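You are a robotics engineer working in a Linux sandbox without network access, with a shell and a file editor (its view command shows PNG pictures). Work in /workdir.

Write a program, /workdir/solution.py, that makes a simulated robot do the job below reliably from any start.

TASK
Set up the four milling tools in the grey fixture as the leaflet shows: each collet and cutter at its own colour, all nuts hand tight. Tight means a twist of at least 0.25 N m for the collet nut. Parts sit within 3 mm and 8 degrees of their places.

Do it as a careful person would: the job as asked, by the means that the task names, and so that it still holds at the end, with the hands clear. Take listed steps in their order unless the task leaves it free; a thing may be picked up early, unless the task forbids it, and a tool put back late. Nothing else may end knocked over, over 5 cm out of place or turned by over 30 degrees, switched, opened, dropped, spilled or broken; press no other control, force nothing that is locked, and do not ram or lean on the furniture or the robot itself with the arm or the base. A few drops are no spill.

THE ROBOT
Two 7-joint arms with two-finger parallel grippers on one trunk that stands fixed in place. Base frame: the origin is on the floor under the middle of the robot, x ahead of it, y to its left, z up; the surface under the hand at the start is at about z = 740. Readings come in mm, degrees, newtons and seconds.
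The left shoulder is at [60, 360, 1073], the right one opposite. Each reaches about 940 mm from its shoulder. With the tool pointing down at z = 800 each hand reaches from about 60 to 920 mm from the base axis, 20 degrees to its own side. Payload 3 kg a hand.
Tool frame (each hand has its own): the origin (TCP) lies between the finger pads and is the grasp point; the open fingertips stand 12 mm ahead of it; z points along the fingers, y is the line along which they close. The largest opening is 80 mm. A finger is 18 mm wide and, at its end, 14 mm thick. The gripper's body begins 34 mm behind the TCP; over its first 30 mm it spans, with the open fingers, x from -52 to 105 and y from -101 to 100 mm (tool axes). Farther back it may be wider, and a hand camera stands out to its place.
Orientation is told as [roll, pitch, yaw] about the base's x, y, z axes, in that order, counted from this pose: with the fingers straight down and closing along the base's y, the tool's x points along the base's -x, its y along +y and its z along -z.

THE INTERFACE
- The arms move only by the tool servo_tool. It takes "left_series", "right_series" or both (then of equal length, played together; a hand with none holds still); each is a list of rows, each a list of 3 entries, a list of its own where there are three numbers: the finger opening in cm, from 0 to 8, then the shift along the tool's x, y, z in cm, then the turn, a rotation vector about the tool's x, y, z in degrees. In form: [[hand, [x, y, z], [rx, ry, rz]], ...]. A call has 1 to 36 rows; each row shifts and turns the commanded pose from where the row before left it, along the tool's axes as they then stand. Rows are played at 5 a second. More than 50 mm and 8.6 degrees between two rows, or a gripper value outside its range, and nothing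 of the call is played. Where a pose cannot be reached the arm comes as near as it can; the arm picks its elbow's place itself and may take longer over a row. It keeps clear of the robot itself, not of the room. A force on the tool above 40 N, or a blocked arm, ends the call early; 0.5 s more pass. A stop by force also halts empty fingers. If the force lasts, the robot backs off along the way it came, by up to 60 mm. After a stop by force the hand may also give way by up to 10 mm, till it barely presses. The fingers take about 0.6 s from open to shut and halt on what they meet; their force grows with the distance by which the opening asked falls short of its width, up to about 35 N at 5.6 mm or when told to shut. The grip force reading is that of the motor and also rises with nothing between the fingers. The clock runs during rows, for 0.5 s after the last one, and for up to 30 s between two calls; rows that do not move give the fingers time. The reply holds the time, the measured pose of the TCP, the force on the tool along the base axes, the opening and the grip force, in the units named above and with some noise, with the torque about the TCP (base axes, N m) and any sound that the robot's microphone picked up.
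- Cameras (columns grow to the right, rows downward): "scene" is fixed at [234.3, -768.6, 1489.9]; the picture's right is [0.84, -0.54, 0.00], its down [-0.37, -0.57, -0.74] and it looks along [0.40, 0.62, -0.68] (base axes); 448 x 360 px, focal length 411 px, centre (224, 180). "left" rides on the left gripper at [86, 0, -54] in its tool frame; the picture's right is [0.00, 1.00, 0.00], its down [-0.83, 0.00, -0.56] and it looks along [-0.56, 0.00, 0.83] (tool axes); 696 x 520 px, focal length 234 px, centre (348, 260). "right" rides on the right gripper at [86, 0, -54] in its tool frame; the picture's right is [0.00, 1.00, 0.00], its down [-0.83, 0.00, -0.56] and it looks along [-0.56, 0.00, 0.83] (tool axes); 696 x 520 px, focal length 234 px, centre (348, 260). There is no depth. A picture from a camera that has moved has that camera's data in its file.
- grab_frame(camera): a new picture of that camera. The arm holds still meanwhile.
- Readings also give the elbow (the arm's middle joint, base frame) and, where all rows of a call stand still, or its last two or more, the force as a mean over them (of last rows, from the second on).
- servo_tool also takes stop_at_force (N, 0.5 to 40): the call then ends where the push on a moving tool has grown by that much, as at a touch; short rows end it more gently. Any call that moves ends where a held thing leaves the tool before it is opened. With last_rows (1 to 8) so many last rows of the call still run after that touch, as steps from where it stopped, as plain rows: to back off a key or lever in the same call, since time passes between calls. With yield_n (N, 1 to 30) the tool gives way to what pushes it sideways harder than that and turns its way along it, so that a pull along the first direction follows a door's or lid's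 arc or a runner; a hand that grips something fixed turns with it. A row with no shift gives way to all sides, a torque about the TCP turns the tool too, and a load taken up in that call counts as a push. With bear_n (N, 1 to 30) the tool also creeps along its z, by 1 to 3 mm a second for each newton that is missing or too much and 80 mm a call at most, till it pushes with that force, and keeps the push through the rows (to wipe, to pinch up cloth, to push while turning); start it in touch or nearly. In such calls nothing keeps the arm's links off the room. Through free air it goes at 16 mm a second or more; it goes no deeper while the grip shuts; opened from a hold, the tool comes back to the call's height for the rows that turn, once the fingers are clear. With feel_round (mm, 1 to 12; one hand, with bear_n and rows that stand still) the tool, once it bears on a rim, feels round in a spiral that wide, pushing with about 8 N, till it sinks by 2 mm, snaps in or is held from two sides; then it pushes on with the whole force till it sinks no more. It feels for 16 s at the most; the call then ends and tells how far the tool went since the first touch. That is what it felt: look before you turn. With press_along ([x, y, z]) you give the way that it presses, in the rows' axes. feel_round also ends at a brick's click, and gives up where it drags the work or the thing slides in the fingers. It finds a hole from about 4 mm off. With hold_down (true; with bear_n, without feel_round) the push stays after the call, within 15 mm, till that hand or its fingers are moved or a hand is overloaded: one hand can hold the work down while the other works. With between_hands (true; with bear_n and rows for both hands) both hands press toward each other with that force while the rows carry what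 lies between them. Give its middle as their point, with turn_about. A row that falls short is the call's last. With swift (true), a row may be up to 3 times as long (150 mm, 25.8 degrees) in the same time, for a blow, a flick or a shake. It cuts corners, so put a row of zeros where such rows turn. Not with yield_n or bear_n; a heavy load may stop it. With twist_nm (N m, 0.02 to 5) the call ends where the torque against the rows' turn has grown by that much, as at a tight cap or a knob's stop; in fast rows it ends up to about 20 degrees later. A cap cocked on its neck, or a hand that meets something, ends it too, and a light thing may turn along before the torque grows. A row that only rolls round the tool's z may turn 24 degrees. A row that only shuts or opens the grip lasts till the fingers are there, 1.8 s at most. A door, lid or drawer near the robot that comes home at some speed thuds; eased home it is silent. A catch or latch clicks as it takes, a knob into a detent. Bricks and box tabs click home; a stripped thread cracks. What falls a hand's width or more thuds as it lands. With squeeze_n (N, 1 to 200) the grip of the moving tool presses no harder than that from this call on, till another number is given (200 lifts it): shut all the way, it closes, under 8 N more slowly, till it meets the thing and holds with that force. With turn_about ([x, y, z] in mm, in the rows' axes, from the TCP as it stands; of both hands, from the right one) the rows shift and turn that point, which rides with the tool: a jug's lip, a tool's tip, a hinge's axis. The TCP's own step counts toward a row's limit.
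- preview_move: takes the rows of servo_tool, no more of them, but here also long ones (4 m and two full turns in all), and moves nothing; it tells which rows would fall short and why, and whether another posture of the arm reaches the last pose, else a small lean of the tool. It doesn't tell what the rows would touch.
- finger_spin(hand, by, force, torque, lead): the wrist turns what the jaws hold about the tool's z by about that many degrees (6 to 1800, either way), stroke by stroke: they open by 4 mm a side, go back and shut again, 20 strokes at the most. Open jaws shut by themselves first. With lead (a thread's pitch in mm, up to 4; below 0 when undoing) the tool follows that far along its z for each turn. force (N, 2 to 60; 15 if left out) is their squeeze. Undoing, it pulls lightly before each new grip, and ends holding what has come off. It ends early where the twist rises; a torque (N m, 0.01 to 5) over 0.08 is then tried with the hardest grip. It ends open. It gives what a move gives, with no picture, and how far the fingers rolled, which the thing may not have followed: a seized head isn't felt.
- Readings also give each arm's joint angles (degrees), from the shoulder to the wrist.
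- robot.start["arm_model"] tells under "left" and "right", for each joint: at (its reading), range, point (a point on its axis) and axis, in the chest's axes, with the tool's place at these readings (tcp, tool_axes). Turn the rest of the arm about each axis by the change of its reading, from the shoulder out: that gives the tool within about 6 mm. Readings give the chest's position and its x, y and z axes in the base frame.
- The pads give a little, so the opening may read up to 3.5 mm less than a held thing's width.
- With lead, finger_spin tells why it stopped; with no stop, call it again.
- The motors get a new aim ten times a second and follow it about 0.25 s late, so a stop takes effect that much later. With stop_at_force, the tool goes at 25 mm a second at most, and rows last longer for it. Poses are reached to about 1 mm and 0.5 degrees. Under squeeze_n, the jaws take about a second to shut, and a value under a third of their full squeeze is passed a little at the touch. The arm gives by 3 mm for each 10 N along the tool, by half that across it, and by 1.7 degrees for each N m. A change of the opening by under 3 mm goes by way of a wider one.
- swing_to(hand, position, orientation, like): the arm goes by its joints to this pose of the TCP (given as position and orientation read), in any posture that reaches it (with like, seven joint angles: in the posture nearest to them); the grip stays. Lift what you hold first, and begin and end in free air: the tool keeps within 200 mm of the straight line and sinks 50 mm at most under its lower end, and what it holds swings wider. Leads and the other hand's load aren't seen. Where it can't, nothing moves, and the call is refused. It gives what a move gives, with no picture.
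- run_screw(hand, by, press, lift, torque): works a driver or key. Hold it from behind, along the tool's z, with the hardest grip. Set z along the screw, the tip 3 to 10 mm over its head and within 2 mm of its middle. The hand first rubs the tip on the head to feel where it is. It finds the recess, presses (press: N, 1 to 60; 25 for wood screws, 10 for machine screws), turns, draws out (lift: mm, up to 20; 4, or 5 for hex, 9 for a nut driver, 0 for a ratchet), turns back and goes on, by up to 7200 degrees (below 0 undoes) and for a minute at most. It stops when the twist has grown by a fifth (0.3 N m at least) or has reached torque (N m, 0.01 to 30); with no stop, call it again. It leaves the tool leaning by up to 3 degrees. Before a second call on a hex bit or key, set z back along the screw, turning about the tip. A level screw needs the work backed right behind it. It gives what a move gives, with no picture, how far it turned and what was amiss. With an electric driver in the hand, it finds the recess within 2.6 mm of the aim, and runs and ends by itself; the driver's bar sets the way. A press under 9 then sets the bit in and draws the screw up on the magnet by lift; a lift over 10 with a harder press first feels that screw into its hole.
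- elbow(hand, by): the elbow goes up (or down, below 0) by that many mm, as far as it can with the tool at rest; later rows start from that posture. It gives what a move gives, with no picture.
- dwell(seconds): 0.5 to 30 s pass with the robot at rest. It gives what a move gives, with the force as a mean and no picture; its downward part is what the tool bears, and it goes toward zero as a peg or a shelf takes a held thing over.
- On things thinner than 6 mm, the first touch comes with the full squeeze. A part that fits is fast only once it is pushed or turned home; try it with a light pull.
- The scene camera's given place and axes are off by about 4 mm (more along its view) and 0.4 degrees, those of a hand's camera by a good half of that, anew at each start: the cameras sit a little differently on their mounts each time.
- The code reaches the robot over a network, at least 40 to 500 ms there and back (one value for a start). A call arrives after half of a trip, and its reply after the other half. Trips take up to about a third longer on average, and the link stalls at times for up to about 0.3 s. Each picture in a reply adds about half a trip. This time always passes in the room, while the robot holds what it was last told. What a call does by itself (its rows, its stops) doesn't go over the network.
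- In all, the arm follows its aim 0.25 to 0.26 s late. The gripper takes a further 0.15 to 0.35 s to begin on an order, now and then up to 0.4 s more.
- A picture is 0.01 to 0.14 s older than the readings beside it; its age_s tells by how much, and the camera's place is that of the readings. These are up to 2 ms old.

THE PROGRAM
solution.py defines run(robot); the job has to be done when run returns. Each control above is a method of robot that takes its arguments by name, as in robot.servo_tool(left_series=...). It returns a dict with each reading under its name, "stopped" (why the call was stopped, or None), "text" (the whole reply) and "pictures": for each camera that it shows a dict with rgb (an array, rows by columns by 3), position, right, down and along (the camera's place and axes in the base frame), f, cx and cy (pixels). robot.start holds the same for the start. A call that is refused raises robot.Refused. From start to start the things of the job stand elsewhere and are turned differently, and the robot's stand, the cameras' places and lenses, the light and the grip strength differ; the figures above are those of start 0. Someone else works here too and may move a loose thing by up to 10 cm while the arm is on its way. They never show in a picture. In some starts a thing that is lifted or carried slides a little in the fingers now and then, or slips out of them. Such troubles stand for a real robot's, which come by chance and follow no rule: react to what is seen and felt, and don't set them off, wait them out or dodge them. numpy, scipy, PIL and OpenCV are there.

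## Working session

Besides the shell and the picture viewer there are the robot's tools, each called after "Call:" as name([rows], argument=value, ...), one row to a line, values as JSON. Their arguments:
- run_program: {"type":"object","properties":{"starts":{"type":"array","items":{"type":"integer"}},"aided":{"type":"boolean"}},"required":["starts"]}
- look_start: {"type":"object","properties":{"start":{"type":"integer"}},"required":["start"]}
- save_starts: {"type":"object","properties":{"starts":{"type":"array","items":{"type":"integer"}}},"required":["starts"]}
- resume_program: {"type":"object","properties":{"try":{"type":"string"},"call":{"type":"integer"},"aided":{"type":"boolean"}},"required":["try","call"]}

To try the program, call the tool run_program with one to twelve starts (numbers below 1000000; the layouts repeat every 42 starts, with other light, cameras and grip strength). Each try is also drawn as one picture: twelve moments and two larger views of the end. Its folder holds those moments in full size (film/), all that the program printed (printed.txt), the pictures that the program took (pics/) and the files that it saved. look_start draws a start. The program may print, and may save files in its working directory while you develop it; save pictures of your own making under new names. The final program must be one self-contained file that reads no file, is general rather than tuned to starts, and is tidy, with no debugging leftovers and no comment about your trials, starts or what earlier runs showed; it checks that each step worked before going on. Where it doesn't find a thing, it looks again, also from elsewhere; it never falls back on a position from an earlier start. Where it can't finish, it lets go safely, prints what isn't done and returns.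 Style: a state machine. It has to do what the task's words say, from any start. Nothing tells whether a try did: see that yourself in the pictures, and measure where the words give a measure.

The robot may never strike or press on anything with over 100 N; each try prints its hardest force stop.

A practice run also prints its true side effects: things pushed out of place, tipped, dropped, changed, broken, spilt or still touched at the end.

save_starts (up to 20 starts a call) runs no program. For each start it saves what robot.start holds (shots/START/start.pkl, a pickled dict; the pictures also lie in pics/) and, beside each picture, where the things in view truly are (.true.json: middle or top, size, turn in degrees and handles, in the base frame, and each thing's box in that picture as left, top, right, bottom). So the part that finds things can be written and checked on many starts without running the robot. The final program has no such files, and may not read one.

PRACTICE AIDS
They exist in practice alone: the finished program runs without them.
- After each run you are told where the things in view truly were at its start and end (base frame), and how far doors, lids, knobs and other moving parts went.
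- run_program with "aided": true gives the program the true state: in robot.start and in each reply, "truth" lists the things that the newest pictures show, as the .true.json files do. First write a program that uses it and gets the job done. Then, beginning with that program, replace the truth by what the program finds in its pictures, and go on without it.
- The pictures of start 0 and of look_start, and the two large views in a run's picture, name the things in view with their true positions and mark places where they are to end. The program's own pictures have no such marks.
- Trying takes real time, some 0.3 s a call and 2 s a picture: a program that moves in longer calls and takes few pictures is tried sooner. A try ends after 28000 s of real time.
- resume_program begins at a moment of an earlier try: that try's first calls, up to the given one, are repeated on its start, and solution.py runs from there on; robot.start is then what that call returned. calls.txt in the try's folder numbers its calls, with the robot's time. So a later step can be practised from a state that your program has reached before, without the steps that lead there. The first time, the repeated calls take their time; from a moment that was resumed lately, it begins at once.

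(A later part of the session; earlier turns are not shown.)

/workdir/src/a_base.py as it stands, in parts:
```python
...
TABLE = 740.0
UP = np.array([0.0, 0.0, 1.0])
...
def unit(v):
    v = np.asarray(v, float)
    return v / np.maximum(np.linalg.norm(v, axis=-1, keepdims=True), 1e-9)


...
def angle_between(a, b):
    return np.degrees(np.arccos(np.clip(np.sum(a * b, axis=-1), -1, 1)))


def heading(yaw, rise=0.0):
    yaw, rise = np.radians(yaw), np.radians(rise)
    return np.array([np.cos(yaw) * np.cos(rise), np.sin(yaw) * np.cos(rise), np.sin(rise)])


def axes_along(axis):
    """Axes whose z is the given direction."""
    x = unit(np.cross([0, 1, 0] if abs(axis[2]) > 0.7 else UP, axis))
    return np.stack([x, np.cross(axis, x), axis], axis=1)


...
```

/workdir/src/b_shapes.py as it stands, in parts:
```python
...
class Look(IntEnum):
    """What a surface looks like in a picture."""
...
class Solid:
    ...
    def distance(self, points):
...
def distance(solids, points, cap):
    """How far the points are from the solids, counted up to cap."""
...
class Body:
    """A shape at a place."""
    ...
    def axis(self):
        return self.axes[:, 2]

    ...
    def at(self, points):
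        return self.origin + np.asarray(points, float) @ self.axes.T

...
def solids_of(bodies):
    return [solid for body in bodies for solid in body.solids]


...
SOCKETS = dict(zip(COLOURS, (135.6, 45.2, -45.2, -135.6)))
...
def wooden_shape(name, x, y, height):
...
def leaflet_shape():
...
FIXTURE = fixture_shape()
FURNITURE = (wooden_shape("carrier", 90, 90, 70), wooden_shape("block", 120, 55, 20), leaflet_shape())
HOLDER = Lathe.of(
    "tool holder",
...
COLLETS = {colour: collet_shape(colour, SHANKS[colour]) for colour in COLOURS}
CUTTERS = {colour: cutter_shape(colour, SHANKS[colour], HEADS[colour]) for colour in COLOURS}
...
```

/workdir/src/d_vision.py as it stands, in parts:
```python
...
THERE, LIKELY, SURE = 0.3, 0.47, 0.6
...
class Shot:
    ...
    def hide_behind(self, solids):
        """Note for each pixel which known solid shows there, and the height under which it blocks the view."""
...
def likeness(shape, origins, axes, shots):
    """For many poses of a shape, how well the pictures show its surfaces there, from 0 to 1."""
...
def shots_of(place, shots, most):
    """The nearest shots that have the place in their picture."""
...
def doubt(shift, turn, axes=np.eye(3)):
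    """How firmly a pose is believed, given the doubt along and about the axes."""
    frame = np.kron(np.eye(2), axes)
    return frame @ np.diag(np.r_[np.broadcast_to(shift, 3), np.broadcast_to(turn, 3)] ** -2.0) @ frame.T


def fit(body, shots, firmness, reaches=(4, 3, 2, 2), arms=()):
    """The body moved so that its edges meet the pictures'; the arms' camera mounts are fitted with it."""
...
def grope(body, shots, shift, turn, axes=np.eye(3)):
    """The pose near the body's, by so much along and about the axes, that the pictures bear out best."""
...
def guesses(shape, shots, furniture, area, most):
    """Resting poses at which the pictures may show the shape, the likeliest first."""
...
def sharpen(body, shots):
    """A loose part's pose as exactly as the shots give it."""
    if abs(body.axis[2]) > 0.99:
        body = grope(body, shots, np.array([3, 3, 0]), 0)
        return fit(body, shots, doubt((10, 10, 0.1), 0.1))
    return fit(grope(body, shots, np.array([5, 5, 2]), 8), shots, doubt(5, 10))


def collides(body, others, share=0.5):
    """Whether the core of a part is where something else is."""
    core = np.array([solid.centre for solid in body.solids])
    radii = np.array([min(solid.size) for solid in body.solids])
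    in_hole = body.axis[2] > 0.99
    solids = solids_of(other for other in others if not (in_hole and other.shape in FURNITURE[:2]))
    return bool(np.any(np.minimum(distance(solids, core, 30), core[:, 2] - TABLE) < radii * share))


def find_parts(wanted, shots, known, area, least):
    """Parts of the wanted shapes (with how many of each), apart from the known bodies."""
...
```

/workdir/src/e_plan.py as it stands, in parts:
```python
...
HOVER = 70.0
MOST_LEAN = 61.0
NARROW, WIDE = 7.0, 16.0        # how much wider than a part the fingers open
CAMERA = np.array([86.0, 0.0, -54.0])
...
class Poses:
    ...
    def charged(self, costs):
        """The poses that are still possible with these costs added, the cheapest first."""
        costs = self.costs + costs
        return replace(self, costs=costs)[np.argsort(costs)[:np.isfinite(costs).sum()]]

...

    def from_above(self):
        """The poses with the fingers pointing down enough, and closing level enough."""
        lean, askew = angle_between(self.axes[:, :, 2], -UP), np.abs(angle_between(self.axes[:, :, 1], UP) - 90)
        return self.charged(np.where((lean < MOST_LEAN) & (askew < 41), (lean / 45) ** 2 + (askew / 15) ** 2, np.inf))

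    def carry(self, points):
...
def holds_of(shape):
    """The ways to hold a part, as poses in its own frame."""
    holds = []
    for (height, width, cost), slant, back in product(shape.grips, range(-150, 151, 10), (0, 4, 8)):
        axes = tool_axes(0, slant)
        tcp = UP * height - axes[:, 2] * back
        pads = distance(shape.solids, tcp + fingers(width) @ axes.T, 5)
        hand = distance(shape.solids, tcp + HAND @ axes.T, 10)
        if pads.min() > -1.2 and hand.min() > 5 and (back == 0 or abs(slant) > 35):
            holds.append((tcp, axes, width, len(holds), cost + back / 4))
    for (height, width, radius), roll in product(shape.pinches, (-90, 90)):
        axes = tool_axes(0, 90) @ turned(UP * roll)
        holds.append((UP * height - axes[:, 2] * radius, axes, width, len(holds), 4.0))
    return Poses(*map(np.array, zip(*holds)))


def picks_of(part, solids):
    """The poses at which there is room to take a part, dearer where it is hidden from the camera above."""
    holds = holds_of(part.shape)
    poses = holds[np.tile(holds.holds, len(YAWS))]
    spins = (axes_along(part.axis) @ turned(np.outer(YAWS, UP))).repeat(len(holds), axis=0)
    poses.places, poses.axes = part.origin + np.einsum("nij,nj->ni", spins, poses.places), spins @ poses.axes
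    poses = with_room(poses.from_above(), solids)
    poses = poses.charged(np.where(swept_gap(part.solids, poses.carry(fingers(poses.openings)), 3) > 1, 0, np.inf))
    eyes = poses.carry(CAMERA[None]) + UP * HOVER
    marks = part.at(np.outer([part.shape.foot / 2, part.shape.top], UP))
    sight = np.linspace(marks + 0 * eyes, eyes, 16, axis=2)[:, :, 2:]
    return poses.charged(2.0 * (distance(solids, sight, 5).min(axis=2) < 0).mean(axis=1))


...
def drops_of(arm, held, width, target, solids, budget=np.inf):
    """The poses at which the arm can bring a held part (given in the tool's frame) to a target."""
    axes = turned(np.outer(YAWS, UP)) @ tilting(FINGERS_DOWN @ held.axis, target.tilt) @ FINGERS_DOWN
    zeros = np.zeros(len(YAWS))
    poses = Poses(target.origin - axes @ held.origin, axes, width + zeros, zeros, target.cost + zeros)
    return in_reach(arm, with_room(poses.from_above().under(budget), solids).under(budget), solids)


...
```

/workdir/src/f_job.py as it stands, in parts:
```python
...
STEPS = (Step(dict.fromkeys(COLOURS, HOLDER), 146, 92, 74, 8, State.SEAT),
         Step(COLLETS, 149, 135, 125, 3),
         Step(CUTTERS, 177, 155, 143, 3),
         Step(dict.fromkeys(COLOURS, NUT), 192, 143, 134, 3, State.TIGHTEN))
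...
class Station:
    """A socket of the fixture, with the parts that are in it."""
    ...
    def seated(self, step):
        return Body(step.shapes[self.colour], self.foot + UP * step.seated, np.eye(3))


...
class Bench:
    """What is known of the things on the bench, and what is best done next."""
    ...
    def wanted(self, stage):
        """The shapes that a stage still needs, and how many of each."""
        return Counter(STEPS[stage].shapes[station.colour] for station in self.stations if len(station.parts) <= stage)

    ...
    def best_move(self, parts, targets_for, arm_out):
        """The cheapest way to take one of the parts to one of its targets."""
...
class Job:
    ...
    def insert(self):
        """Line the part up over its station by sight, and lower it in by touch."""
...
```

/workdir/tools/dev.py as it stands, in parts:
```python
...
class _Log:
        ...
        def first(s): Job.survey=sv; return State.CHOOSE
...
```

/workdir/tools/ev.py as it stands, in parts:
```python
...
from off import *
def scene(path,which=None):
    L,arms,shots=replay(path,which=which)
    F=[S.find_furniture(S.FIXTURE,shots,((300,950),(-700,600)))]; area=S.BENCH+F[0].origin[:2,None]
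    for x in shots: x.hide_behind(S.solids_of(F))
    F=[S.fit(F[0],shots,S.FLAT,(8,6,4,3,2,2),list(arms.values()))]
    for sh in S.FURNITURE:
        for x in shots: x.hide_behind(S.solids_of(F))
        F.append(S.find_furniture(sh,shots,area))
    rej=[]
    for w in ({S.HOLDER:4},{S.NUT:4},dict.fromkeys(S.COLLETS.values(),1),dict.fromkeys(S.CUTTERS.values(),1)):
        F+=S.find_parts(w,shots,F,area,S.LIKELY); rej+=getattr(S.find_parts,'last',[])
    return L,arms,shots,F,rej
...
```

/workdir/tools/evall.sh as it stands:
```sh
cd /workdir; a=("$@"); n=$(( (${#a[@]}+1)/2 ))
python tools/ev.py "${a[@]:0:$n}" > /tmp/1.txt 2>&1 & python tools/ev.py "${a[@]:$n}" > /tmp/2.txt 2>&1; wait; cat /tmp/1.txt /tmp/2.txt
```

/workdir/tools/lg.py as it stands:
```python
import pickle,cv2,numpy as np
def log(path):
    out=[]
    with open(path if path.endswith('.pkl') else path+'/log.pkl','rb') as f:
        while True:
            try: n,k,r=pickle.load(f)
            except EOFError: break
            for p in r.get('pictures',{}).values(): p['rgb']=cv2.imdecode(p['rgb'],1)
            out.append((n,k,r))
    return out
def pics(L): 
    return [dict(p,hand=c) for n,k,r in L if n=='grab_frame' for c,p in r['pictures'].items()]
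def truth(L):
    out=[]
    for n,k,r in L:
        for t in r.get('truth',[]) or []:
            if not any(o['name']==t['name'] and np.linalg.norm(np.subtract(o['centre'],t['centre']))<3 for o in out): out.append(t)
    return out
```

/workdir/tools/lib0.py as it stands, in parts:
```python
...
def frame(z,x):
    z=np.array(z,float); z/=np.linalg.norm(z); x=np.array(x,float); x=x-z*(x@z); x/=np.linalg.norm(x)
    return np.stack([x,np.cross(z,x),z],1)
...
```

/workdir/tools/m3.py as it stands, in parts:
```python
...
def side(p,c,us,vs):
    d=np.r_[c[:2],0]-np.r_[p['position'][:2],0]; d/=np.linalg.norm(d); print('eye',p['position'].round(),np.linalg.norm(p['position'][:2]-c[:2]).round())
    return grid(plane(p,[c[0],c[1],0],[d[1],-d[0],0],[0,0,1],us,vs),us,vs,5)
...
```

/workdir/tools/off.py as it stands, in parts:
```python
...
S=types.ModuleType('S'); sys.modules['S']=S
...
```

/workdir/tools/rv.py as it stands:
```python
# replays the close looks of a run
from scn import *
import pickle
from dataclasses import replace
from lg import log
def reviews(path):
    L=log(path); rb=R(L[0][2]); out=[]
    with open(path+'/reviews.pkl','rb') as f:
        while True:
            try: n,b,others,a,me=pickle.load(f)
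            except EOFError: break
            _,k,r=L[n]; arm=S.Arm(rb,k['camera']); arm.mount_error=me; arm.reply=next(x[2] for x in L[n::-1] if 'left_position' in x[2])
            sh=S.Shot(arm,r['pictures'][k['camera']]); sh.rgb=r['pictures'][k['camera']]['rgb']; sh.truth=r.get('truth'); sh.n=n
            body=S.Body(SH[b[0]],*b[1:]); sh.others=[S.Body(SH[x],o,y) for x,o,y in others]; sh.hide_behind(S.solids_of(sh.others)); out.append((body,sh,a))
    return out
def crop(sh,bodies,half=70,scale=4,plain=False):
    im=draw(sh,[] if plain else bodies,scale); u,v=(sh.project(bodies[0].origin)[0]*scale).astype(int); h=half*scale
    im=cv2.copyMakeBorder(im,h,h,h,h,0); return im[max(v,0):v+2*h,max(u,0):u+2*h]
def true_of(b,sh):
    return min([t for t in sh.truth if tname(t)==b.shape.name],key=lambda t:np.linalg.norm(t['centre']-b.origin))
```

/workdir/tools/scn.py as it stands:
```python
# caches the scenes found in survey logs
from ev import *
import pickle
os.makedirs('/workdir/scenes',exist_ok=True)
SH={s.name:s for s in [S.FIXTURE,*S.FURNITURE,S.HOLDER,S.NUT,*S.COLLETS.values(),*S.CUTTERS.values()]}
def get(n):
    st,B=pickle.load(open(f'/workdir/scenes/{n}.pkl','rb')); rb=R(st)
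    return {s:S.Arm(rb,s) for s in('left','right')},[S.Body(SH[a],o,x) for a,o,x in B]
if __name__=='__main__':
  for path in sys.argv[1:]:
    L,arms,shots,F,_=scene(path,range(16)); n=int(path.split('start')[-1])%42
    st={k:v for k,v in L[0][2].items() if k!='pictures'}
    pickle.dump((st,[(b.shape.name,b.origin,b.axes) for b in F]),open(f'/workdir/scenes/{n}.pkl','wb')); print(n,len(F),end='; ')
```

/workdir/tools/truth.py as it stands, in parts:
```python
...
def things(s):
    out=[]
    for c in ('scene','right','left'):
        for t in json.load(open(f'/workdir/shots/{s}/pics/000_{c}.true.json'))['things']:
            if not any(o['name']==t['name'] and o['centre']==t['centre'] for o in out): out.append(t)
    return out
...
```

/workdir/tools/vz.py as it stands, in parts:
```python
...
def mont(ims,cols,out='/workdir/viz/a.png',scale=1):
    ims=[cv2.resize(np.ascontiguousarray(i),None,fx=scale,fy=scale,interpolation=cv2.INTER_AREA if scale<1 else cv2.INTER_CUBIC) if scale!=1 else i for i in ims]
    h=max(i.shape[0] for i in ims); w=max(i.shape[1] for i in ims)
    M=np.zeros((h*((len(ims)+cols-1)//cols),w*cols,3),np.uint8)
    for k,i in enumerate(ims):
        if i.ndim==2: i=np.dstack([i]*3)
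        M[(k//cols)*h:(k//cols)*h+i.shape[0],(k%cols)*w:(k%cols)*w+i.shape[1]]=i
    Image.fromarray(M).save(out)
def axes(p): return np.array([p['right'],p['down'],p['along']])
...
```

```bash
cd /workdir; cat tools/truth.py tools/off.py; python3 - <<'E'
import sys; sys.path.insert(0,'/workdir/tools')
from truth import *
import numpy as np, collections
c=collections.defaultdict(collections.Counter)
for s in list(range(44))+[84]:
    try: T=things(s)
    except Exception as e: print(s,e); continue
    for t in T:
        n=t['name'].split()[-1]; c[n][(round(t['centre'][2]),t['tilt'])]+=1
for n in c: print(n,dict(c[n]))
E
```

```text
import json,pickle,numpy as np
def things(s):
    out=[]
    for c in ('scene','right','left'):
        for t in json.load(open(f'/workdir/shots/{s}/pics/000_{c}.true.json'))['things']:
            if not any(o['name']==t['name'] and o['centre']==t['centre'] for o in out): out.append(t)
    return out
def start(s): return pickle.load(open(f'/workdir/shots/{s}/start.pkl','rb'))
"""offline access to the program's parts and logs"""
import sys,glob,types,time
sys.path.insert(0,'/workdir/tools')
import os
os.environ.setdefault('OMP_NUM_THREADS','1'); os.environ.setdefault('OPENBLAS_NUM_THREADS','1')
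import numpy as np, cv2
from lg import log,truth
from vz import mont
np.set_printoptions(precision=2,suppress=True,linewidth=170)
S=types.ModuleType('S'); sys.modules['S']=S
for f in sorted(glob.glob('/workdir/src/*.py')): exec(compile(open(f).read(),f,'exec'),S.__dict__)
class R:
    Refused=Exception
    def __init__(s,st): s.start=st
def replay(path,arms=None,which=None):
    L=log(path); rb=R(L[0][2]); arms=arms or {s:S.Arm(rb,s) for s in('left','right')}; shots=[]; last=L[0][2]; n_=0
    for i,(n,k,r) in enumerate(L):
        if n=='grab_frame':
            if which is None or n_ in which:
                a=arms[k['camera']]; a.reply=last; sh=S.Shot(a,r['pictures'][k['camera']]); sh.rgb=r['pictures'][k['camera']]['rgb']; sh.call=i; sh.truth=r.get('truth'); sh.hide_behind([]); shots.append(sh)
            n_+=1
        elif 'left_position' in r: last=r
    return L,arms,shots
def draw(sh,bodies,scale=2,col=(255,0,255),all=False):
    im=cv2.resize(sh.rgb,None,fx=scale,fy=scale,interpolation=cv2.INTER_CUBIC)
    for b in bodies:
        P=b.at(b.shape.outline((sh.eye-b.origin)@b.axes)[:,:3]); uv,d=sh.project(P); ok=(d>20) if all else sh.locate(P)[2]
        for u,v in np.round((uv[ok]+.5)*scale-.5).astype(int):
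            if 0<=u<im.shape[1]-1 and 0<=v<im.shape[0]-1: im[v:v+1+(scale>2),u:u+1+(scale>2)]=col
    return im
def yaw(b): return np.degrees(np.arctan2(b.axes[1,0],b.axes[0,0]))
NAMES={'ball nose cutter':'red cutter','taper cutter':'yellow cutter','end cutter':'green cutter','roughing cutter':'blue cutter'}
def tname(t): return NAMES.get(t['name'],t['name'])
def taxis(t): return S.heading(t['yaw'],90-t['tilt'])
def tcentre(t):
    c=np.array(t['centre'])
    return c+taxis(t)*(35-t['size'][2]/2) if 'cutter' in t['name'] else c
holder {(763, 90): 148, (761, 74): 12, (804, 0): 4, (762, 73): 8, (765, 90): 4, (763, 81): 1, (763, 78): 1, (764, 90): 1, (765, 95): 1}
collet {(763, 0): 37, (757, 0): 138, (751, 83): 4}
cutter {(779, 0): 45, (781, 0): 90, (780, 0): 45}
nut {(752, 0): 180}
carrier {(775, 0): 1}
```

```bash
cd /workdir; python3 - <<'E'
s=open('src/e_plan.py').read()
s=s.replace('''    for (height, width, cost), slant, back in product(shape.grips, range(-150, 151, 10), (0, 4, 8)):
''','''    for (height, width, short, cost), slant, back in product(shape.grips, range(-150, 151, 10), (0, 4, 8)):
''')
s=s.replace("and (back == 0 or abs(slant) > 35):","and back <= (short if abs(slant) > 35 else 0):")
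open('src/e_plan.py','w').write(s)
E
time bash tools/evall.sh runs/011_start{1,2,4,12,13,15,18,24,32,35,38,41} runs/012_start0 runs/013_start2
```

```text
Still running in the background as job /tmp/bash_jobs.1000/2f680a197c46 (pid 3718).
```

```bash
cat /tmp/1.txt /tmp/2.txt; top -bn1 | head -12
```

```text
011_start1 17s 0.59 0.64 0.72 0.59     0.3:66 1.1:60 0.3:67 0.7:70 0.6:60 0.8:68 1.5:65 0.3:61 0.1:62 1.0:67 0.8:65 0.6:60 0.4:68 0.8:70 1.0:67 0.8:66 | FP
011_start2 19s 0.59 0.67 0.70 0.55     1.1:59 1.1:62 1.6:71 1.0:66 1.0:62 1.3:70 1.0:69 1.3:59 1.6:68 0.6:67 0.8:59 1.1:64 0.6:71 0.7:68 0.9:74 0.7:74 | FP
011_start4 21s 0.60 0.72 0.70 0.62     1.0:72 0.9:61 1.3:67 0.6:71 0.4:59 1.1:65 0.5:71 0.4:61 1.2:61 0.7:69 0.8:59 0.9:58 0.5:70 0.9:71 1.3:69 1.5:69 | FP
011_start12 15s 0.60 0.68 0.69 0.60     0.6:66 0.3:61 0.5:72 0.8:67 0.3:62 0.6:71 **MISS tool holder [698.0, 319.0, 804.0] 0** 0.6:64 0.8:69 **MISS tool holder [586.0, 150.0, 763.0] 81** 0.6:63 0.5:64 0.7:72 0.5:72 0.8:73 0.8:70 | FP
011_start13 18s 0.61 0.71 0.71 0.63     0.4:69 0.9:62 1.0:62 0.9:72 1.7:56 1.3:70 1.0:71 1.1:62 1.3:65 0.6:67 1.6:64 0.5:61 1.0:72 1.4:75 0.5:71 1.4:76 | FP
011_start15 19s 0.59 0.74 0.68 0.62     1.1:73 0.9:62 1.4:65 1.1:74 0.7:64 1.5:70 1.7:73 1.5:60 1.1:68 1.4:72 0.9:57 1.5:65 0.9:72 1.5:73 1.5:75 1.1:75 | FP
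011_start18 544s 0.59 0.73 0.70 0.59     0.3:69 1.0:59 1.4:69 0.3:69 0.5:59 0.9:67 0.6:70 0.7:61 0.7:64 1.0:72 0.3:60 1.4:59 0.5:71 1.0:73 0.8:71 0.9:68 | FP
top - 03:17:27 up  2:59,  0 users,  load average: 4.42, 3.68, 2.06
Tasks: 79 total, 1 running, 78 sleep, 0 d-sleep, 0 stopped, 0 zombie
%Cpu(s):  0.0 us,  2.4 sy,  0.0 ni, 97.6 id,  0.0 wa,  0.0 hi,  0.0 si,  0.0 st 
MiB Mem :   3984.8 total,   3678.8 free,    332.3 used,    192.7 buff/cache     
MiB Swap:      0.0 total,      0.0 free,      0.0 used.   3652.5 avail Mem 

  PID USER      PR  NI    VIRT    RES    SHR S  %CPU  %MEM     TIME+ COMMAND
    1 root      10 -10   66540  13676  10048 S   0.0   0.3   0:33.50 process_a+
    2 root      20   0       0      0      0 S   0.0   0.0   0:00.00 kthreadd
    3 root      20   0       0      0      0 S   0.0   0.0   0:00.00 pool_work+
    4 root       0 -20       0      0      0 I   0.0   0.0   0:00.00 kworker/R+
    5 root       0 -20       0      0      0 I   0.0   0.0   0:00.00 kworker/R+
```

```bash
cat /tmp/bash_jobs.1000/2f680a197c46/stdout | tail -n +8; cat /tmp/bash_jobs.1000/2f680a197c46/stderr; cat /workdir/tools/lg.py; df -h /workdir | tail -1; du -sh /workdir/runs
```

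```text
tools/evall.sh: line 2:  3723 Killed                     python tools/ev.py "${a[@]:$n}" > /tmp/2.txt 2>&1

real	10m53.307s
user	4m9.777s
sys	4m11.541s
import pickle,cv2,numpy as np
def log(path):
    out=[]
    with open(path if path.endswith('.pkl') else path+'/log.pkl','rb') as f:
        while True:
            try: n,k,r=pickle.load(f)
            except EOFError: break
            for p in r.get('pictures',{}).values(): p['rgb']=cv2.imdecode(p['rgb'],1)
            out.append((n,k,r))
    return out
def pics(L): 
    return [dict(p,hand=c) for n,k,r in L if n=='grab_frame' for c,p in r['pictures'].items()]
def truth(L):
    out=[]
    for n,k,r in L:
        for t in r.get('truth',[]) or []:
            if not any(o['name']==t['name'] and np.linalg.norm(np.subtract(o['centre'],t['centre']))<3 for o in out): out.append(t)
    return out
/dev/vda        252G  2.3G   79G   3% /
738M	/workdir/runs
```

```bash
cd /workdir; sed -i 's/def scene(path,which=None)/def scene(path,which=range(16))/' tools/ev.py; cat tools/vz.py | head -30; cd tools; cat > /tmp/a.py <<'E'
import sys; sys.path.insert(0,'/workdir/tools')
from ev import *
from rv import crop
L,arms,shots,F,_=scene('/workdir/runs/011_start12')
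T=truth(L); print([(t['centre'],t['tilt'],t['yaw']) for t in T if 'holder' in t['name']]); print([(b.shape.name,b.origin,round(b.grade,2),round(S.angle_between(b.axis,S.UP))) for b in F[:8]])
b=S.Body(S.HOLDER,np.array([698.,319,804]),np.eye(3))
for x in shots: x.hide_behind(S.solids_of(F[:4]))
ss=S.shots_of(b.origin,shots,10); r=S.sharpen(b,ss); print(r.origin,r.grade,S.likeness(S.HOLDER,b.origin[None],b.axes[None],ss),S.collides(r,F[:4]))
area=S.BENCH+F[0].origin[:2,None]
for g in S.guesses(S.HOLDER,shots,F[:4],area,20)[:14]: print(g.origin,round(g.grade,2),round(S.angle_between(g.axis,S.UP)),S.collides(g,F[:4],-.5))
b2=S.Body(S.HOLDER,np.array([586.,150,763]),np.eye(3))
mont([crop(s,[b],90,2,True) for s in ss[:4]]+[crop(s,[b2],90,2,True) for s in S.shots_of(b2.origin,shots,4)],4)
E
python3 /tmp/a.py
```

```text
import numpy as np, pickle, cv2
from PIL import Image
def load(path):
    r=pickle.load(open(path,'rb')); (k,p),=r['pictures'].items(); p['hand']=k; return p
def mont(ims,cols,out='/workdir/viz/a.png',scale=1):
    ims=[cv2.resize(np.ascontiguousarray(i),None,fx=scale,fy=scale,interpolation=cv2.INTER_AREA if scale<1 else cv2.INTER_CUBIC) if scale!=1 else i for i in ims]
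    h=max(i.shape[0] for i in ims); w=max(i.shape[1] for i in ims)
    M=np.zeros((h*((len(ims)+cols-1)//cols),w*cols,3),np.uint8)
    for k,i in enumerate(ims):
        if i.ndim==2: i=np.dstack([i]*3)
        M[(k//cols)*h:(k//cols)*h+i.shape[0],(k%cols)*w:(k%cols)*w+i.shape[1]]=i
    Image.fromarray(M).save(out)
def axes(p): return np.array([p['right'],p['down'],p['along']])
def proj(p,X):
    c=(np.asarray(X,float)-p['position'])@axes(p).T
    return np.stack([p['cx']+p['f']*c[...,0]/c[...,2],p['cy']+p['f']*c[...,1]/c[...,2]],-1)
def ray(p,uv):
    d=np.array([(uv[0]-p['cx'])/p['f'],(uv[1]-p['cy'])/p['f'],1])@axes(p); return d/np.linalg.norm(d)
def tri(obs):
    A=np.zeros((3,3)); b=np.zeros(3)
    for p,uv in obs:
        d=ray(p,uv); M=np.eye(3)-np.outer(d,d); A+=M; b+=M@p['position']
    return np.linalg.solve(A,b)
def plane(p,o,u,v,us,vs):
    X=np.asarray(o,float)+us[None,:,None]*np.asarray(u,float)+vs[:,None,None]*np.asarray(v,float)
    m=(proj(p,X)-.5).astype(np.float32)
    return cv2.remap(p['rgb'],m[...,0],m[...,1],cv2.INTER_CUBIC)
def grid(a,us,vs,step=10):
    a=a.copy()
    for k in range(int(np.ceil(min(us)/step)),int(max(us)//step)+1):
[([428.0, 190.0, 763.0], 90, -51.0), ([827.0, 244.0, 763.0], 90, -114.0), ([698.0, 319.0, 804.0], 0, 0.0), ([586.0, 150.0, 763.0], 81, -108.0)]
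[('fixture', array([629.91, -70.1 , 740.  ]), 0.6, 0), ('carrier', array([650.1 , 272.11, 740.  ]), 0.68, 0), ('block', array([ 651.95, -438.13,  740.  ]), 0.69, 0), ('leaflet', array([ 908.63, -110.73,  740.  ]), 0.6, 0), ('tool holder', array([827.74, 244.38, 763.01]), 0.67, 90), ('tool holder', array([427.5 , 189.89, 763.3 ]), 0.66, 90), ('collet nut', array([ 768.39, -109.95,  752.46]), 0.73, 0), ('collet nut', array([792.18,  48.58, 752.46]), 0.72, 0)]
[698.43 318.96 804.18] 0.5522142730835571 [0.56] False
[1030.82  596.32  761.  ] 0.62 74 False
[822.26 248.93 763.  ] 0.61 90 False
[824.49 247.39 761.  ] 0.6 74 False
[233.32 332.42 761.  ] 0.59 74 False
[593.62 177.94 763.  ] 0.58 90 True
[586.94 133.58 763.  ] 0.57 90 True
[825.07 227.98 763.  ] 0.57 90 False
[586.99 180.32 761.  ] 0.57 74 True
[417.54 202.23 763.  ] 0.55 90 False
[233.32 308.42 761.  ] 0.55 74 False
[839.93 244.52 761.  ] 0.55 74 False
[831.59 264.93 763.  ] 0.55 90 False
[581.27 133.95 761.  ] 0.55 74 True
[699.91 317.9  804.  ] 0.54 0 False
```

View /workdir/viz/a.png

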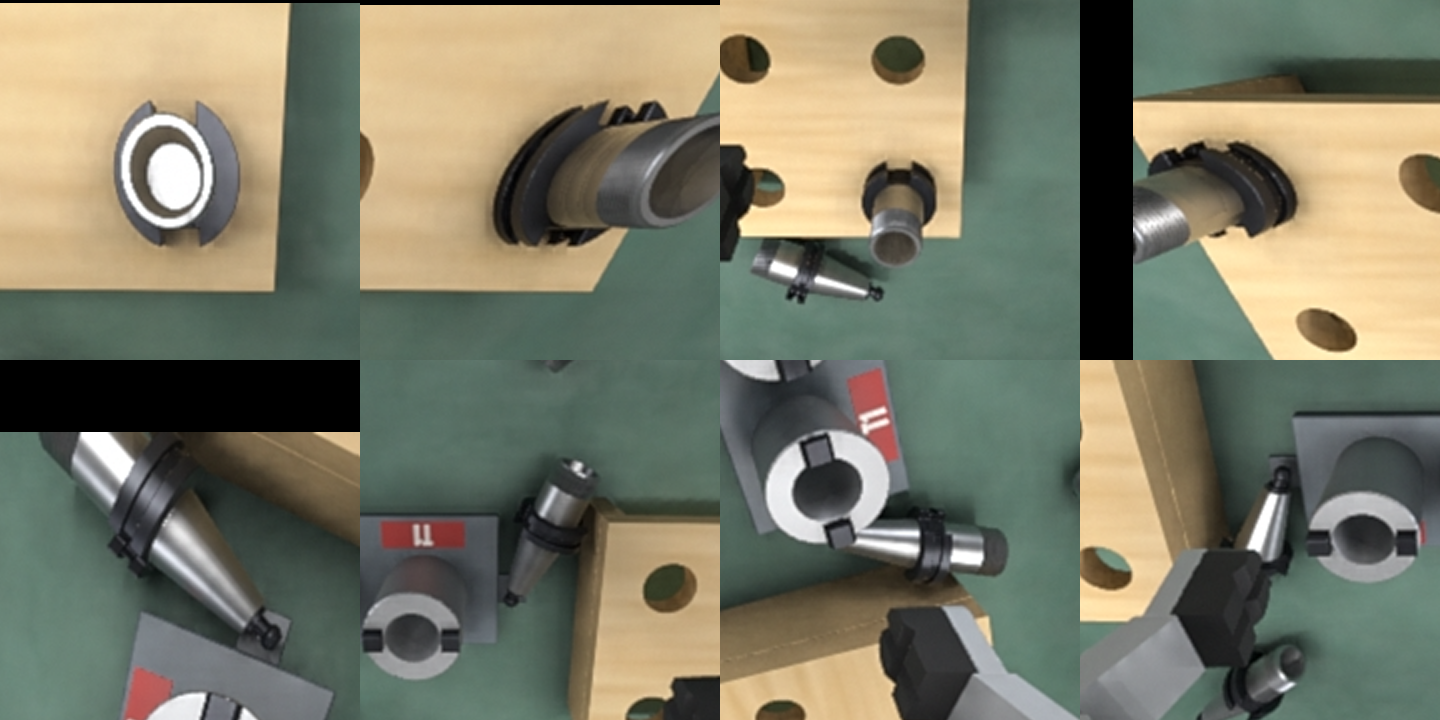

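```bash
cd /workdir/tools; cat > /tmp/a.py <<'E'
import sys; sys.path.insert(0,'/workdir/tools')
from ev import *
from scn import get
L,arms,shots,F,_=scene('/workdir/runs/011_start12')
area=S.BENCH+F[0].origin[:2,None]
for x in shots: x.hide_behind(S.solids_of(F[:4]))
G=S.guesses(S.HOLDER,shots,F[:4],area,20); print(len(G))
for i,g in enumerate(G[:45]):
    r=S.sharpen(g,S.shots_of(g.origin,shots,10))
    print(i,g.origin.round(),round(g.grade,2),round(S.angle_between(g.axis,S.UP)),int(S.collides(g,F[:4],-.5)),'->',r.origin.round(),round(r.grade,2),round(S.angle_between(r.axis,S.UP)),int(S.collides(r,F[:4])),len(S.shots_of(g.origin,shots,10)))
E
python3 /tmp/a.py
```

```text
80
0 [1031.  596.  761.] 0.62 74 0 -> [1047.  598.  762.] 0.39 63 1 2
1 [822. 249. 763.] 0.61 90 0 -> [828. 244. 763.] 0.68 90 0 10
2 [824. 247. 761.] 0.6 74 0 -> [828. 244. 763.] 0.67 90 0 10
3 [233. 332. 761.] 0.59 74 0 -> [233. 332. 760.] 0.42 69 1 1
4 [594. 178. 763.] 0.58 90 1 -> [594. 182. 760.] 0.45 92 1 8
5 [587. 134. 763.] 0.57 90 1 -> [586. 150. 763.] 0.68 81 0 9
6 [825. 228. 763.] 0.57 90 0 -> [815. 219. 766.] 0.5 107 0 10
7 [587. 180. 761.] 0.57 74 1 -> [590. 189. 761.] 0.47 78 1 8
8 [418. 202. 763.] 0.55 90 0 -> [428. 190. 763.] 0.65 90 0 7
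9 [233. 308. 761.] 0.55 74 0 -> [233. 311. 759.] 0.42 57 1 1
10 [840. 245. 761.] 0.55 74 0 -> [828. 244. 763.] 0.68 90 0 10
11 [832. 265. 763.] 0.55 90 0 -> [828. 245. 763.] 0.68 90 0 10
12 [581. 134. 761.] 0.55 74 1 -> [587. 151. 760.] 0.48 71 1 9
13 [700. 318. 804.] 0.54 0 0 -> [698. 319. 804.] 0.55 0 0 7
14 [433. 200. 763.] 0.53 90 0 -> [427. 190. 763.] 0.66 90 0 7
15 [418. 202. 761.] 0.53 74 0 -> [427. 190. 763.] 0.66 90 0 7
16 [236. 324. 763.] 0.53 90 0 -> [225. 331. 767.] 0.39 104 0 1
17 [838. 259. 761.] 0.53 74 0 -> [828. 244. 763.] 0.68 90 0 10
18 [431. 198. 761.] 0.52 74 0 -> [428. 190. 763.] 0.66 90 0 7
19 [416. 187. 763.] 0.51 90 0 -> [427. 190. 763.] 0.65 90 0 7
20 [418. 189. 761.] 0.49 74 0 -> [427. 190. 763.] 0.65 90 0 7
21 [785. 227. 761.] 0.48 74 1 -> [786. 226. 757.] 0.36 74 1 10
22 [786. 235. 763.] 0.48 90 0 -> [785. 238. 760.] 0.36 100 1 10
23 [439. 175. 798.] 0.47 180 0 -> [440. 174. 798.] 0.32 180 1 7
24 [238. 305. 763.] 0.47 90 0 -> [238. 302. 763.] 0.4 69 0 1
25 [814. 221. 798.] 0.46 180 0 -> [813. 214. 798.] 0.32 180 1 10
26 [568. 167. 798.] 0.46 180 0 -> [567. 170. 798.] 0.35 180 1 8
27 [466. 161. 763.] 0.45 90 0 -> [446. 168. 765.] 0.51 96 0 7
28 [585. 146. 798.] 0.44 180 0 -> [588. 154. 798.] 0.33 180 1 8
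29 [420. 577. 798.] 0.41 0 0 -> [431. 584. 798.] 0.17 0 1 2
30 [241. 301. 763.] 0.41 90 0 -> [234. 309. 764.] 0.38 79 0 1
31 [464. 146. 763.] 0.4 90 0 -> [444. 169. 766.] 0.51 104 0 8
32 [374. 577. 798.] 0.4 0 0 -> [374. 583. 798.] 0.21 0 1 2
33 [806. 187. 763.] 0.4 90 0 -> [812. 210. 762.] 0.43 102 0 10
34 [507. 577. 798.] 0.39 0 0 -> [510. 583. 798.] 0.19 0 1 1
35 [441. 577. 798.] 0.39 0 0 -> [453. 583. 798.] 0.18 0 1 2
36 [512. 576. 798.] 0.39 0 0 -> [516. 583. 798.] 0.19 0 1 1
37 [621. 577. 798.] 0.39 0 0 -> [621. 583. 798.] 0.18 0 1 2
38 [621. 577. 798.] 0.39 0 0 -> [621. 583. 798.] 0.18 0 1 2
39 [558. 576. 798.] 0.39 0 0 -> [559. 582. 798.] 0.18 0 1 1
40 [541. 577. 798.] 0.39 0 0 -> [541. 583. 798.] 0.19 0 1 1
41 [806. 187. 761.] 0.39 74 0 -> [804. 186. 757.] 0.3 80 0 10
42 [471. 572. 798.] 0.39 0 0 -> [463. 583. 798.] 0.19 0 1 1
43 [591. 584. 798.] 0.39 0 0 -> [581. 583. 798.] 0.19 0 1 1
44 [241. 284. 761.] 0.38 74 0 -> [241. 293. 764.] 0.39 61 1 1
```

```bash
cd /workdir/tools; cat > /tmp/a.py <<'E'
import sys; sys.path.insert(0,'/workdir/tools')
from ev import *
L,arms,shots,F,_=scene('/workdir/runs/011_start12')
area=S.BENCH+F[0].origin[:2,None]
sh=S.sharpen
def f(g,s):
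    r=sh(g,s); print(g.origin.round(),'->',r.origin.round(),round(r.grade,2),S.collides(r,F[:4]),S.collides(r,F[4:6]),r.axis); return r
S.sharpen=f
print([(b.origin,b.grade) for b in S.find_parts({S.HOLDER:4},shots,F[:4],area,S.LIKELY)])
b=S.Body(S.HOLDER,np.array([698.,319,804]),np.eye(3)); print(S.collides(b,F[:4],-.5),S.collides(b,F[:4],.5),S.collides(b,F[4:6]),S.distance(S.solids_of(F[4:6]),np.array([s.centre for s in b.solids]),30))
E
python3 /tmp/a.py
```

```text
[1031.  596.  761.] -> [1047.  598.  762.] 0.39 True True [ 0.68 -0.57  0.46]
[822. 249. 763.] -> [828. 244. 763.] 0.68 False True [-0.42 -0.91 -0.  ]
[233. 332. 761.] -> [233. 332. 760.] 0.42 True True [0.25 0.9  0.35]
[418. 202. 763.] -> [428. 190. 763.] 0.65 False True [ 0.63 -0.78 -0.  ]
[233. 308. 761.] -> [233. 311. 759.] 0.42 True True [0.58 0.6  0.55]
[700. 318. 804.] -> [698. 319. 804.] 0.55 False False [-0.  0.  1.]
[236. 324. 763.] -> [225. 331. 767.] 0.39 False False [-0.01  0.97 -0.24]
[238. 305. 763.] -> [238. 302. 763.] 0.4 False False [0.24 0.9  0.35]
[241. 301. 763.] -> [234. 309. 764.] 0.38 False False [-0.15 -0.97  0.19]
[(array([827.73, 244.38, 763.01]), 0.6753127065534814), (array([427.51, 189.88, 763.32]), 0.6541147522085513), (array([698.41, 318.96, 804.19]), 0.5514500463011628)]
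False False False [30. 30. 30. 30. 30. 30. 30. 30.]
```

```bash
cd /workdir; python3 - <<'E'
s=open('src/d_vision.py').read()
a=s.index('def collides'); 
s=s[:a]+'''def collides(body, others, leeway=0.0):
    """Whether the core of a part is where something else is, by more than so many mm."""
    core = np.array([solid.centre for solid in body.solids])
    radii = np.array([min(*solid.size, solid.half_length) / 2 for solid in body.solids])
    in_hole = body.axis[2] > 0.99
    solids = solids_of(other for other in others if not (in_hole and other.shape in (CARRIER, BLOCK)))
    return bool(np.any(np.minimum(distance(solids, core, 30), core[:, 2] - TABLE) < radii - leeway))


def find_parts(wanted, shots, known, area, hints):
    """Parts of the wanted shapes (with how many of each) apart from the known bodies; hints are tried first."""
    furniture = [body for body in known if not isinstance(body.shape, Lathe)]
    for shot in shots:
        shot.hide_behind(solids_of(known))
    matches = []
    for shape, count in wanted.items():
        sure = []
        tries = [hint for hint in hints if hint.shape is shape]
        tries += [guess for guess in guesses(shape, shots, furniture, area, 4 + 4 * count)
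                  if guess.grade > 0.4 and not collides(guess, known, 15)][:8 + 6 * count]
        for guess in tries:
            if len(sure) < count and not collides(guess, sure):
                match = sharpen(guess, shots_of(guess.origin, shots, 10))
                if match.grade > LIKELY and not collides(match, known):
                    matches.append(match)
                    if match.grade > SURE and not collides(match, sure):
                        sure.append(match)
    found = []
    for body in sorted(matches, key=lambda match: -match.grade):
        if sum(other.shape is body.shape for other in found) < wanted[body.shape] and not collides(body, found):
            found.append(body)
    return found


'''
open('src/d_vision.py','w').write(s)
s=open('src/b_shapes.py').read()
s=s.replace('''FURNITURE = (wooden_shape("carrier", 90, 90, 70), wooden_shape("block", 120, 55, 20), leaflet_shape())
''','''CARRIER, BLOCK = wooden_shape("carrier", 90, 90, 70), wooden_shape("block", 120, 55, 20)
FURNITURE = (CARRIER, BLOCK, leaflet_shape())
''')
open('src/b_shapes.py','w').write(s)
E
cd tools; cat > /tmp/a.py <<'E'
import sys; sys.path.insert(0,'/workdir/tools')
from rv import *
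for n in (2,12):
    arms,F=get(n); c=F[1]
    print(n,(np.array([[604.3,268.6,804],[698,319,804]])-c.origin)@c.axes)
for run in sys.argv[1:]:
  for b,sh,a in reviews(run):
    if len(a)<3 or not sh.truth: continue
    t=true_of(b,sh); ax=a[2]
    def e(x):
        o=x.at([0,0,t['size'][2]/2-35]) if 'cutter' in t['name'] else x.origin
        d=o-t['centre']; return f'{np.hypot(*d[:2]):.1f},{d[2]:+.1f}/{S.angle_between(x.axis,S.UP):.0f}:{x.grade*100:.0f}'
    out=[e(S.fit(b,[sh],S.doubt(.01,.01),(2,)))]
    for sft,trn in (((.5,.1,.5),(.1,1,.1)),((1,.2,1),(.2,2,.2)),((2,.3,2),(.3,3,.3))):
        sft,trn=np.array(sft),np.array(trn)
        out.append(e(S.fit(S.grope(b,[sh],sft,trn,ax),[sh],S.doubt(sft,trn,ax))))
    print(sh.n,b.shape.name.ljust(13),'T',t['tilt'],*[x.ljust(17) for x in out],'ax',(b.axis@ax).round(1),((b.origin-sh.tool[0])@ax).round())
E
python3 /tmp/a.py ../runs/012_start0 ../runs/013_start2 ../runs/013_start24
```

```text
2 [[-46.56  48.92  64.  ]
 [ 47.05  99.49  64.  ]]
12 [[  4.03 -45.76  64.  ]
 [-47.43  47.37  64.  ]]
161 tool holder   T 1 1.0,+0.9/0:34     1.2,-0.7/1:62     1.2,-0.7/1:63     1.2,-0.7/1:63     ax [-0.8  0.  -0.6] [33. -0. 25.]
279 tool holder   T 4 0.9,+0.7/0:53     1.1,+0.2/3:63     1.6,+0.2/4:66     1.6,+0.1/4:67     ax [-0.8  0.  -0.6] [30.  0. 27.]
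341 tool holder   T 1 3.4,+0.8/1:38     0.6,+0.8/1:60     0.5,+0.8/1:60     0.5,+0.8/1:60     ax [-0.7 -0.  -0.8] [27.  0. 32.]
417 tool holder   T 4 1.9,-0.2/0:41     0.3,-0.1/3:56     0.4,-0.1/3:57     0.4,-0.1/3:56     ax [-0.8  0.  -0.6] [31. -0. 31.]
67 tool holder   T 0 1.2,+0.0/0:38     1.3,-0.5/0:50     1.2,-0.7/1:55     1.4,-0.7/1:56     ax [ 0.3 -0.  -0.9] [-14.   0.  39.]
103 tool holder   T 1 1.4,+0.8/0:48     1.0,+0.6/1:65     1.0,+0.6/0:65     1.0,+0.6/1:65     ax [-0.8 -0.  -0.6] [33.  0. 27.]
143 tool holder   T 4 1.2,-0.2/0:44     1.1,+0.3/3:65     1.1,+0.3/3:65     1.1,+0.3/3:66     ax [-0.8  0.  -0.6] [30. -0. 28.]
216 tool holder   T 1 0.7,+2.4/0:17     1.3,+1.0/0:45     1.4,+0.5/0:47     1.6,+0.6/0:48     ax [ 0.8  0.  -0.6] [-36.   0.  21.]
253 yellow collet T 0 1.1,-0.3/0:36     0.7,-0.6/1:40     2.0,+0.3/2:52     2.3,+0.4/3:52     ax [ 0. -0. -1.] [ 2. -0. 19.]
277 blue collet   T 2 1.4,+0.1/0:38     1.5,+0.7/1:46     2.1,+1.2/1:46     1.9,+1.0/1:48     ax [ 0. -0. -1.] [ 0.  0. 20.]
300 green collet  T 1 1.2,+0.1/0:43     0.9,-0.1/0:49     1.9,+0.4/2:51     2.0,+0.5/3:52     ax [ 0.2 -0.  -1. ] [-4. -0. 19.]
320 red collet    T 1 0.8,-0.0/0:41     0.3,-0.5/1:53     0.3,-0.4/1:55     0.4,-0.6/1:55     ax [ 0.3  0.  -0.9] [-7. -0. 16.]
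341 yellow cutter T 1 0.6,-0.6/0:45     1.3,-0.5/1:59     1.8,-0.8/1:65     1.6,-0.6/1:68     ax [-0.  0. -1.] [ 0.  0. 20.]
365 green cutter  T 0 0.6,-0.2/0:57     1.9,-0.4/0:69     2.1,-0.6/1:71     2.0,-0.5/1:71     ax [ 0. -0. -1.] [ 1. -0. 21.]
387 blue cutter   T 1 1.1,-0.4/0:29     0.5,-0.9/2:37     1.0,-1.0/2:40     0.9,-1.0/2:41     ax [-0. -0. -1.] [ 1.  0. 20.]
414 red cutter    T 1 0.5,-0.3/0:46     0.8,-0.6/1:63     1.7,-1.3/1:70     5.0,-4.0/2:66     ax [ 0. -0. -1.] [-1.  0. 18.]
445 collet nut    T 0 0.2,+0.0/0:59     0.2,-0.3/0:64     0.3,-0.1/0:66     0.4,+0.0/0:66     ax [ 0.2  0.  -1. ] [-1. -0. 11.]
87 tool holder   T 1 3.6,+1.7/0:34     0.8,+1.0/0:55     0.7,+1.1/1:59     0.8,+1.1/1:58     ax [-0.9 -0.  -0.5] [36.  0. 20.]
124 tool holder   T 4 1.0,+1.1/0:37     0.8,+1.0/3:66     0.8,+1.0/3:66     0.8,+1.1/3:66     ax [-0.8 -0.  -0.6] [31.  0. 27.]
162 tool holder   T 3 0.6,+0.2/0:21     1.1,-0.5/1:32     0.4,-0.2/2:33     5.9,-0.5/4:41     ax [ 0.8  0.  -0.6] [-36.  -0.  21.]
200 tool holder   T 15 11.6,-2.7/0:26    10.6,-2.1/3:28    10.3,-4.8/5:37    10.1,-0.3/4:31    ax [ 0.9 -0.  -0.5] [-36.   0.  21.]
208 tool holder   T 19 14.5,+0.0/0:25    12.5,-0.2/4:37    12.0,+0.4/5:46    12.7,+2.8/4:44    ax [ 0.8  0.  -0.6] [-32.  -1.  21.]
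219 tool holder   T 20 16.3,+0.5/0:42    15.1,+0.4/2:42    13.5,-1.3/3:51    13.5,-1.2/3:54    ax [ 0.8  0.  -0.6] [-31.  -0.  22.]
229 tool holder   T 21 15.9,+1.7/0:26    18.9,+2.6/3:42    18.8,-1.7/3:46    19.4,+0.0/4:52    ax [ 0.7  0.  -0.7] [-28.  -1.  24.]
```

```bash
cd /workdir; python3 - <<'E'
s=open('src/e_plan.py').read()
s=s.replace('''            holds.append((tcp, axes, width, len(holds), cost + back / 4))
''','''            end_on = (unit(axes @ CAMERA)[2] ** 2 * (height - shape.foot) / 100) ** 2
            holds.append((tcp, axes, width, len(holds), cost + back / 4 + 3 * end_on))
''')
s=s.replace('"""The ways to hold a part, as poses in its own frame."""','"""The ways to hold a part, as poses in its own frame; dearer where the camera sees a long part end on."""')
s=s.replace('''    def from_above(self):
        """The poses with the fingers pointing down enough, and closing level enough."""
        lean, askew = angle_between(self.axes[:, :, 2], -UP), np.abs(angle_between(self.axes[:, :, 1], UP) - 90)
        return self.charged(np.where((lean < MOST_LEAN) & (askew < 41), (lean / 45) ** 2 + (askew / 15) ** 2, np.inf))
''','''    def from_above(self, most_lean):
        """The poses with the fingers pointing down enough, and closing level enough."""
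        lean, askew = angle_between(self.axes[:, :, 2], -UP), np.abs(angle_between(self.axes[:, :, 1], UP) - 90)
        costs = (lean / 45) ** 2 + (np.maximum(lean - 58, 0) / 4) ** 2 + (askew / 15) ** 2
        return self.charged(np.where((lean < most_lean) & (askew < 41), costs, np.inf))
''')
s=s.replace("poses.from_above(), solids)","poses.from_above(61), solids)").replace("poses.from_above().under","poses.from_above(85).under").replace("MOST_LEAN = 61.0\n","")
open('src/e_plan.py','w').write(s)
E
cd tools; cat > /tmp/a.py <<'E'
import sys; sys.path.insert(0,'/workdir/tools')
from scn import *
arms,F=get(2); A=list(arms.values()); B=S.Bench(A); B.fixture=F[0]; B.furniture={b.shape:b for b in F[1:4]}
print(F[0].origin)
for stage,shape,tilt,h in ((0,S.HOLDER,90,23),(0,S.HOLDER,74,21),(1,S.COLLETS[S.Look.GREEN],84,11),(2,S.CUTTERS[S.Look.RED],86,5),(3,S.NUT,90,21)):
    B.stations=[S.Station(c,F[0].at([0,y,0])) for c,y in S.SOCKETS.items()]
    for st in B.stations: st.parts=[st.seated(x) for x in S.STEPS[:stage]]; st.done=stage
    o=[]
    for yaw in range(0,360,30):
        p=S.Body(shape,np.array([470.,0,740+h]),S.axes_along(S.heading(yaw,90-tilt))); B.loose=[p]
        m=B.best_move([p],B.sockets_for,A[0]); m2=B.best_move([p],B.spots_for,A[0])
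        o.append(f'{yaw}:{m.cost:.1f}{m.arm.side[0] if m else ""}'+(f'({m2.cost:.0f}/{m2.target.tilt})' if m2 else ''))
    print(shape.name,*o,flush=True)
E
time python3 /tmp/a.py
```

```text
[ 629.92 -120.87  740.  ]
tool holder 0:4.5l(1/90) 30:4.8l(1/90) 60:7.3l(2/90) 90:3.5l(1/90) 120:3.7r(1/90) 150:3.8r(1/90) 180:2.8l(1/90) 210:2.8l(1/90) 240:2.8l(1/90) 270:2.8l(1/90) 300:5.2l(2/90) 330:5.0l(1/90)
tool holder 0:2.9l(1/74) 30:2.5l(1/74) 60:3.6l(1/74) 90:2.0l(1/74) 120:2.8r(1/74) 150:2.8l(1/74) 180:1.8l(1/74) 210:1.8l(1/74) 240:1.8l(1/74) 270:1.8l(1/74) 300:2.6l(1/74) 330:2.5l(1/74)
green collet 0:7.3l(10/84) 30:6.2l(9/0) 60:9.6l(10/84) 90:5.1l(7/0) 120:5.8r(7/0) 150:5.8r(7/0) 180:5.9l(7/0) 210:4.9l(8/0) 240:4.9l(8/0) 270:4.9l(8/0) 300:6.2l(7/0) 330:6.4l(10/84)
red cutter 0:inf 30:inf 60:inf 90:inf 120:inf 150:inf 180:inf 210:inf 240:inf 270:inf 300:inf 330:inf
collet nut 0:9.2l(8/90) 30:5.3l(8/90) 60:6.0l(8/90) 90:3.3l(8/90) 120:4.4r(8/90) 150:4.5r(8/90) 180:3.2l(8/90) 210:3.2l(8/90) 240:3.2l(8/90) 270:3.2l(8/90) 300:3.9l(8/90) 330:6.3l(8/90)
real	3m54.737s
user	3m53.942s
sys	0m0.732s
```

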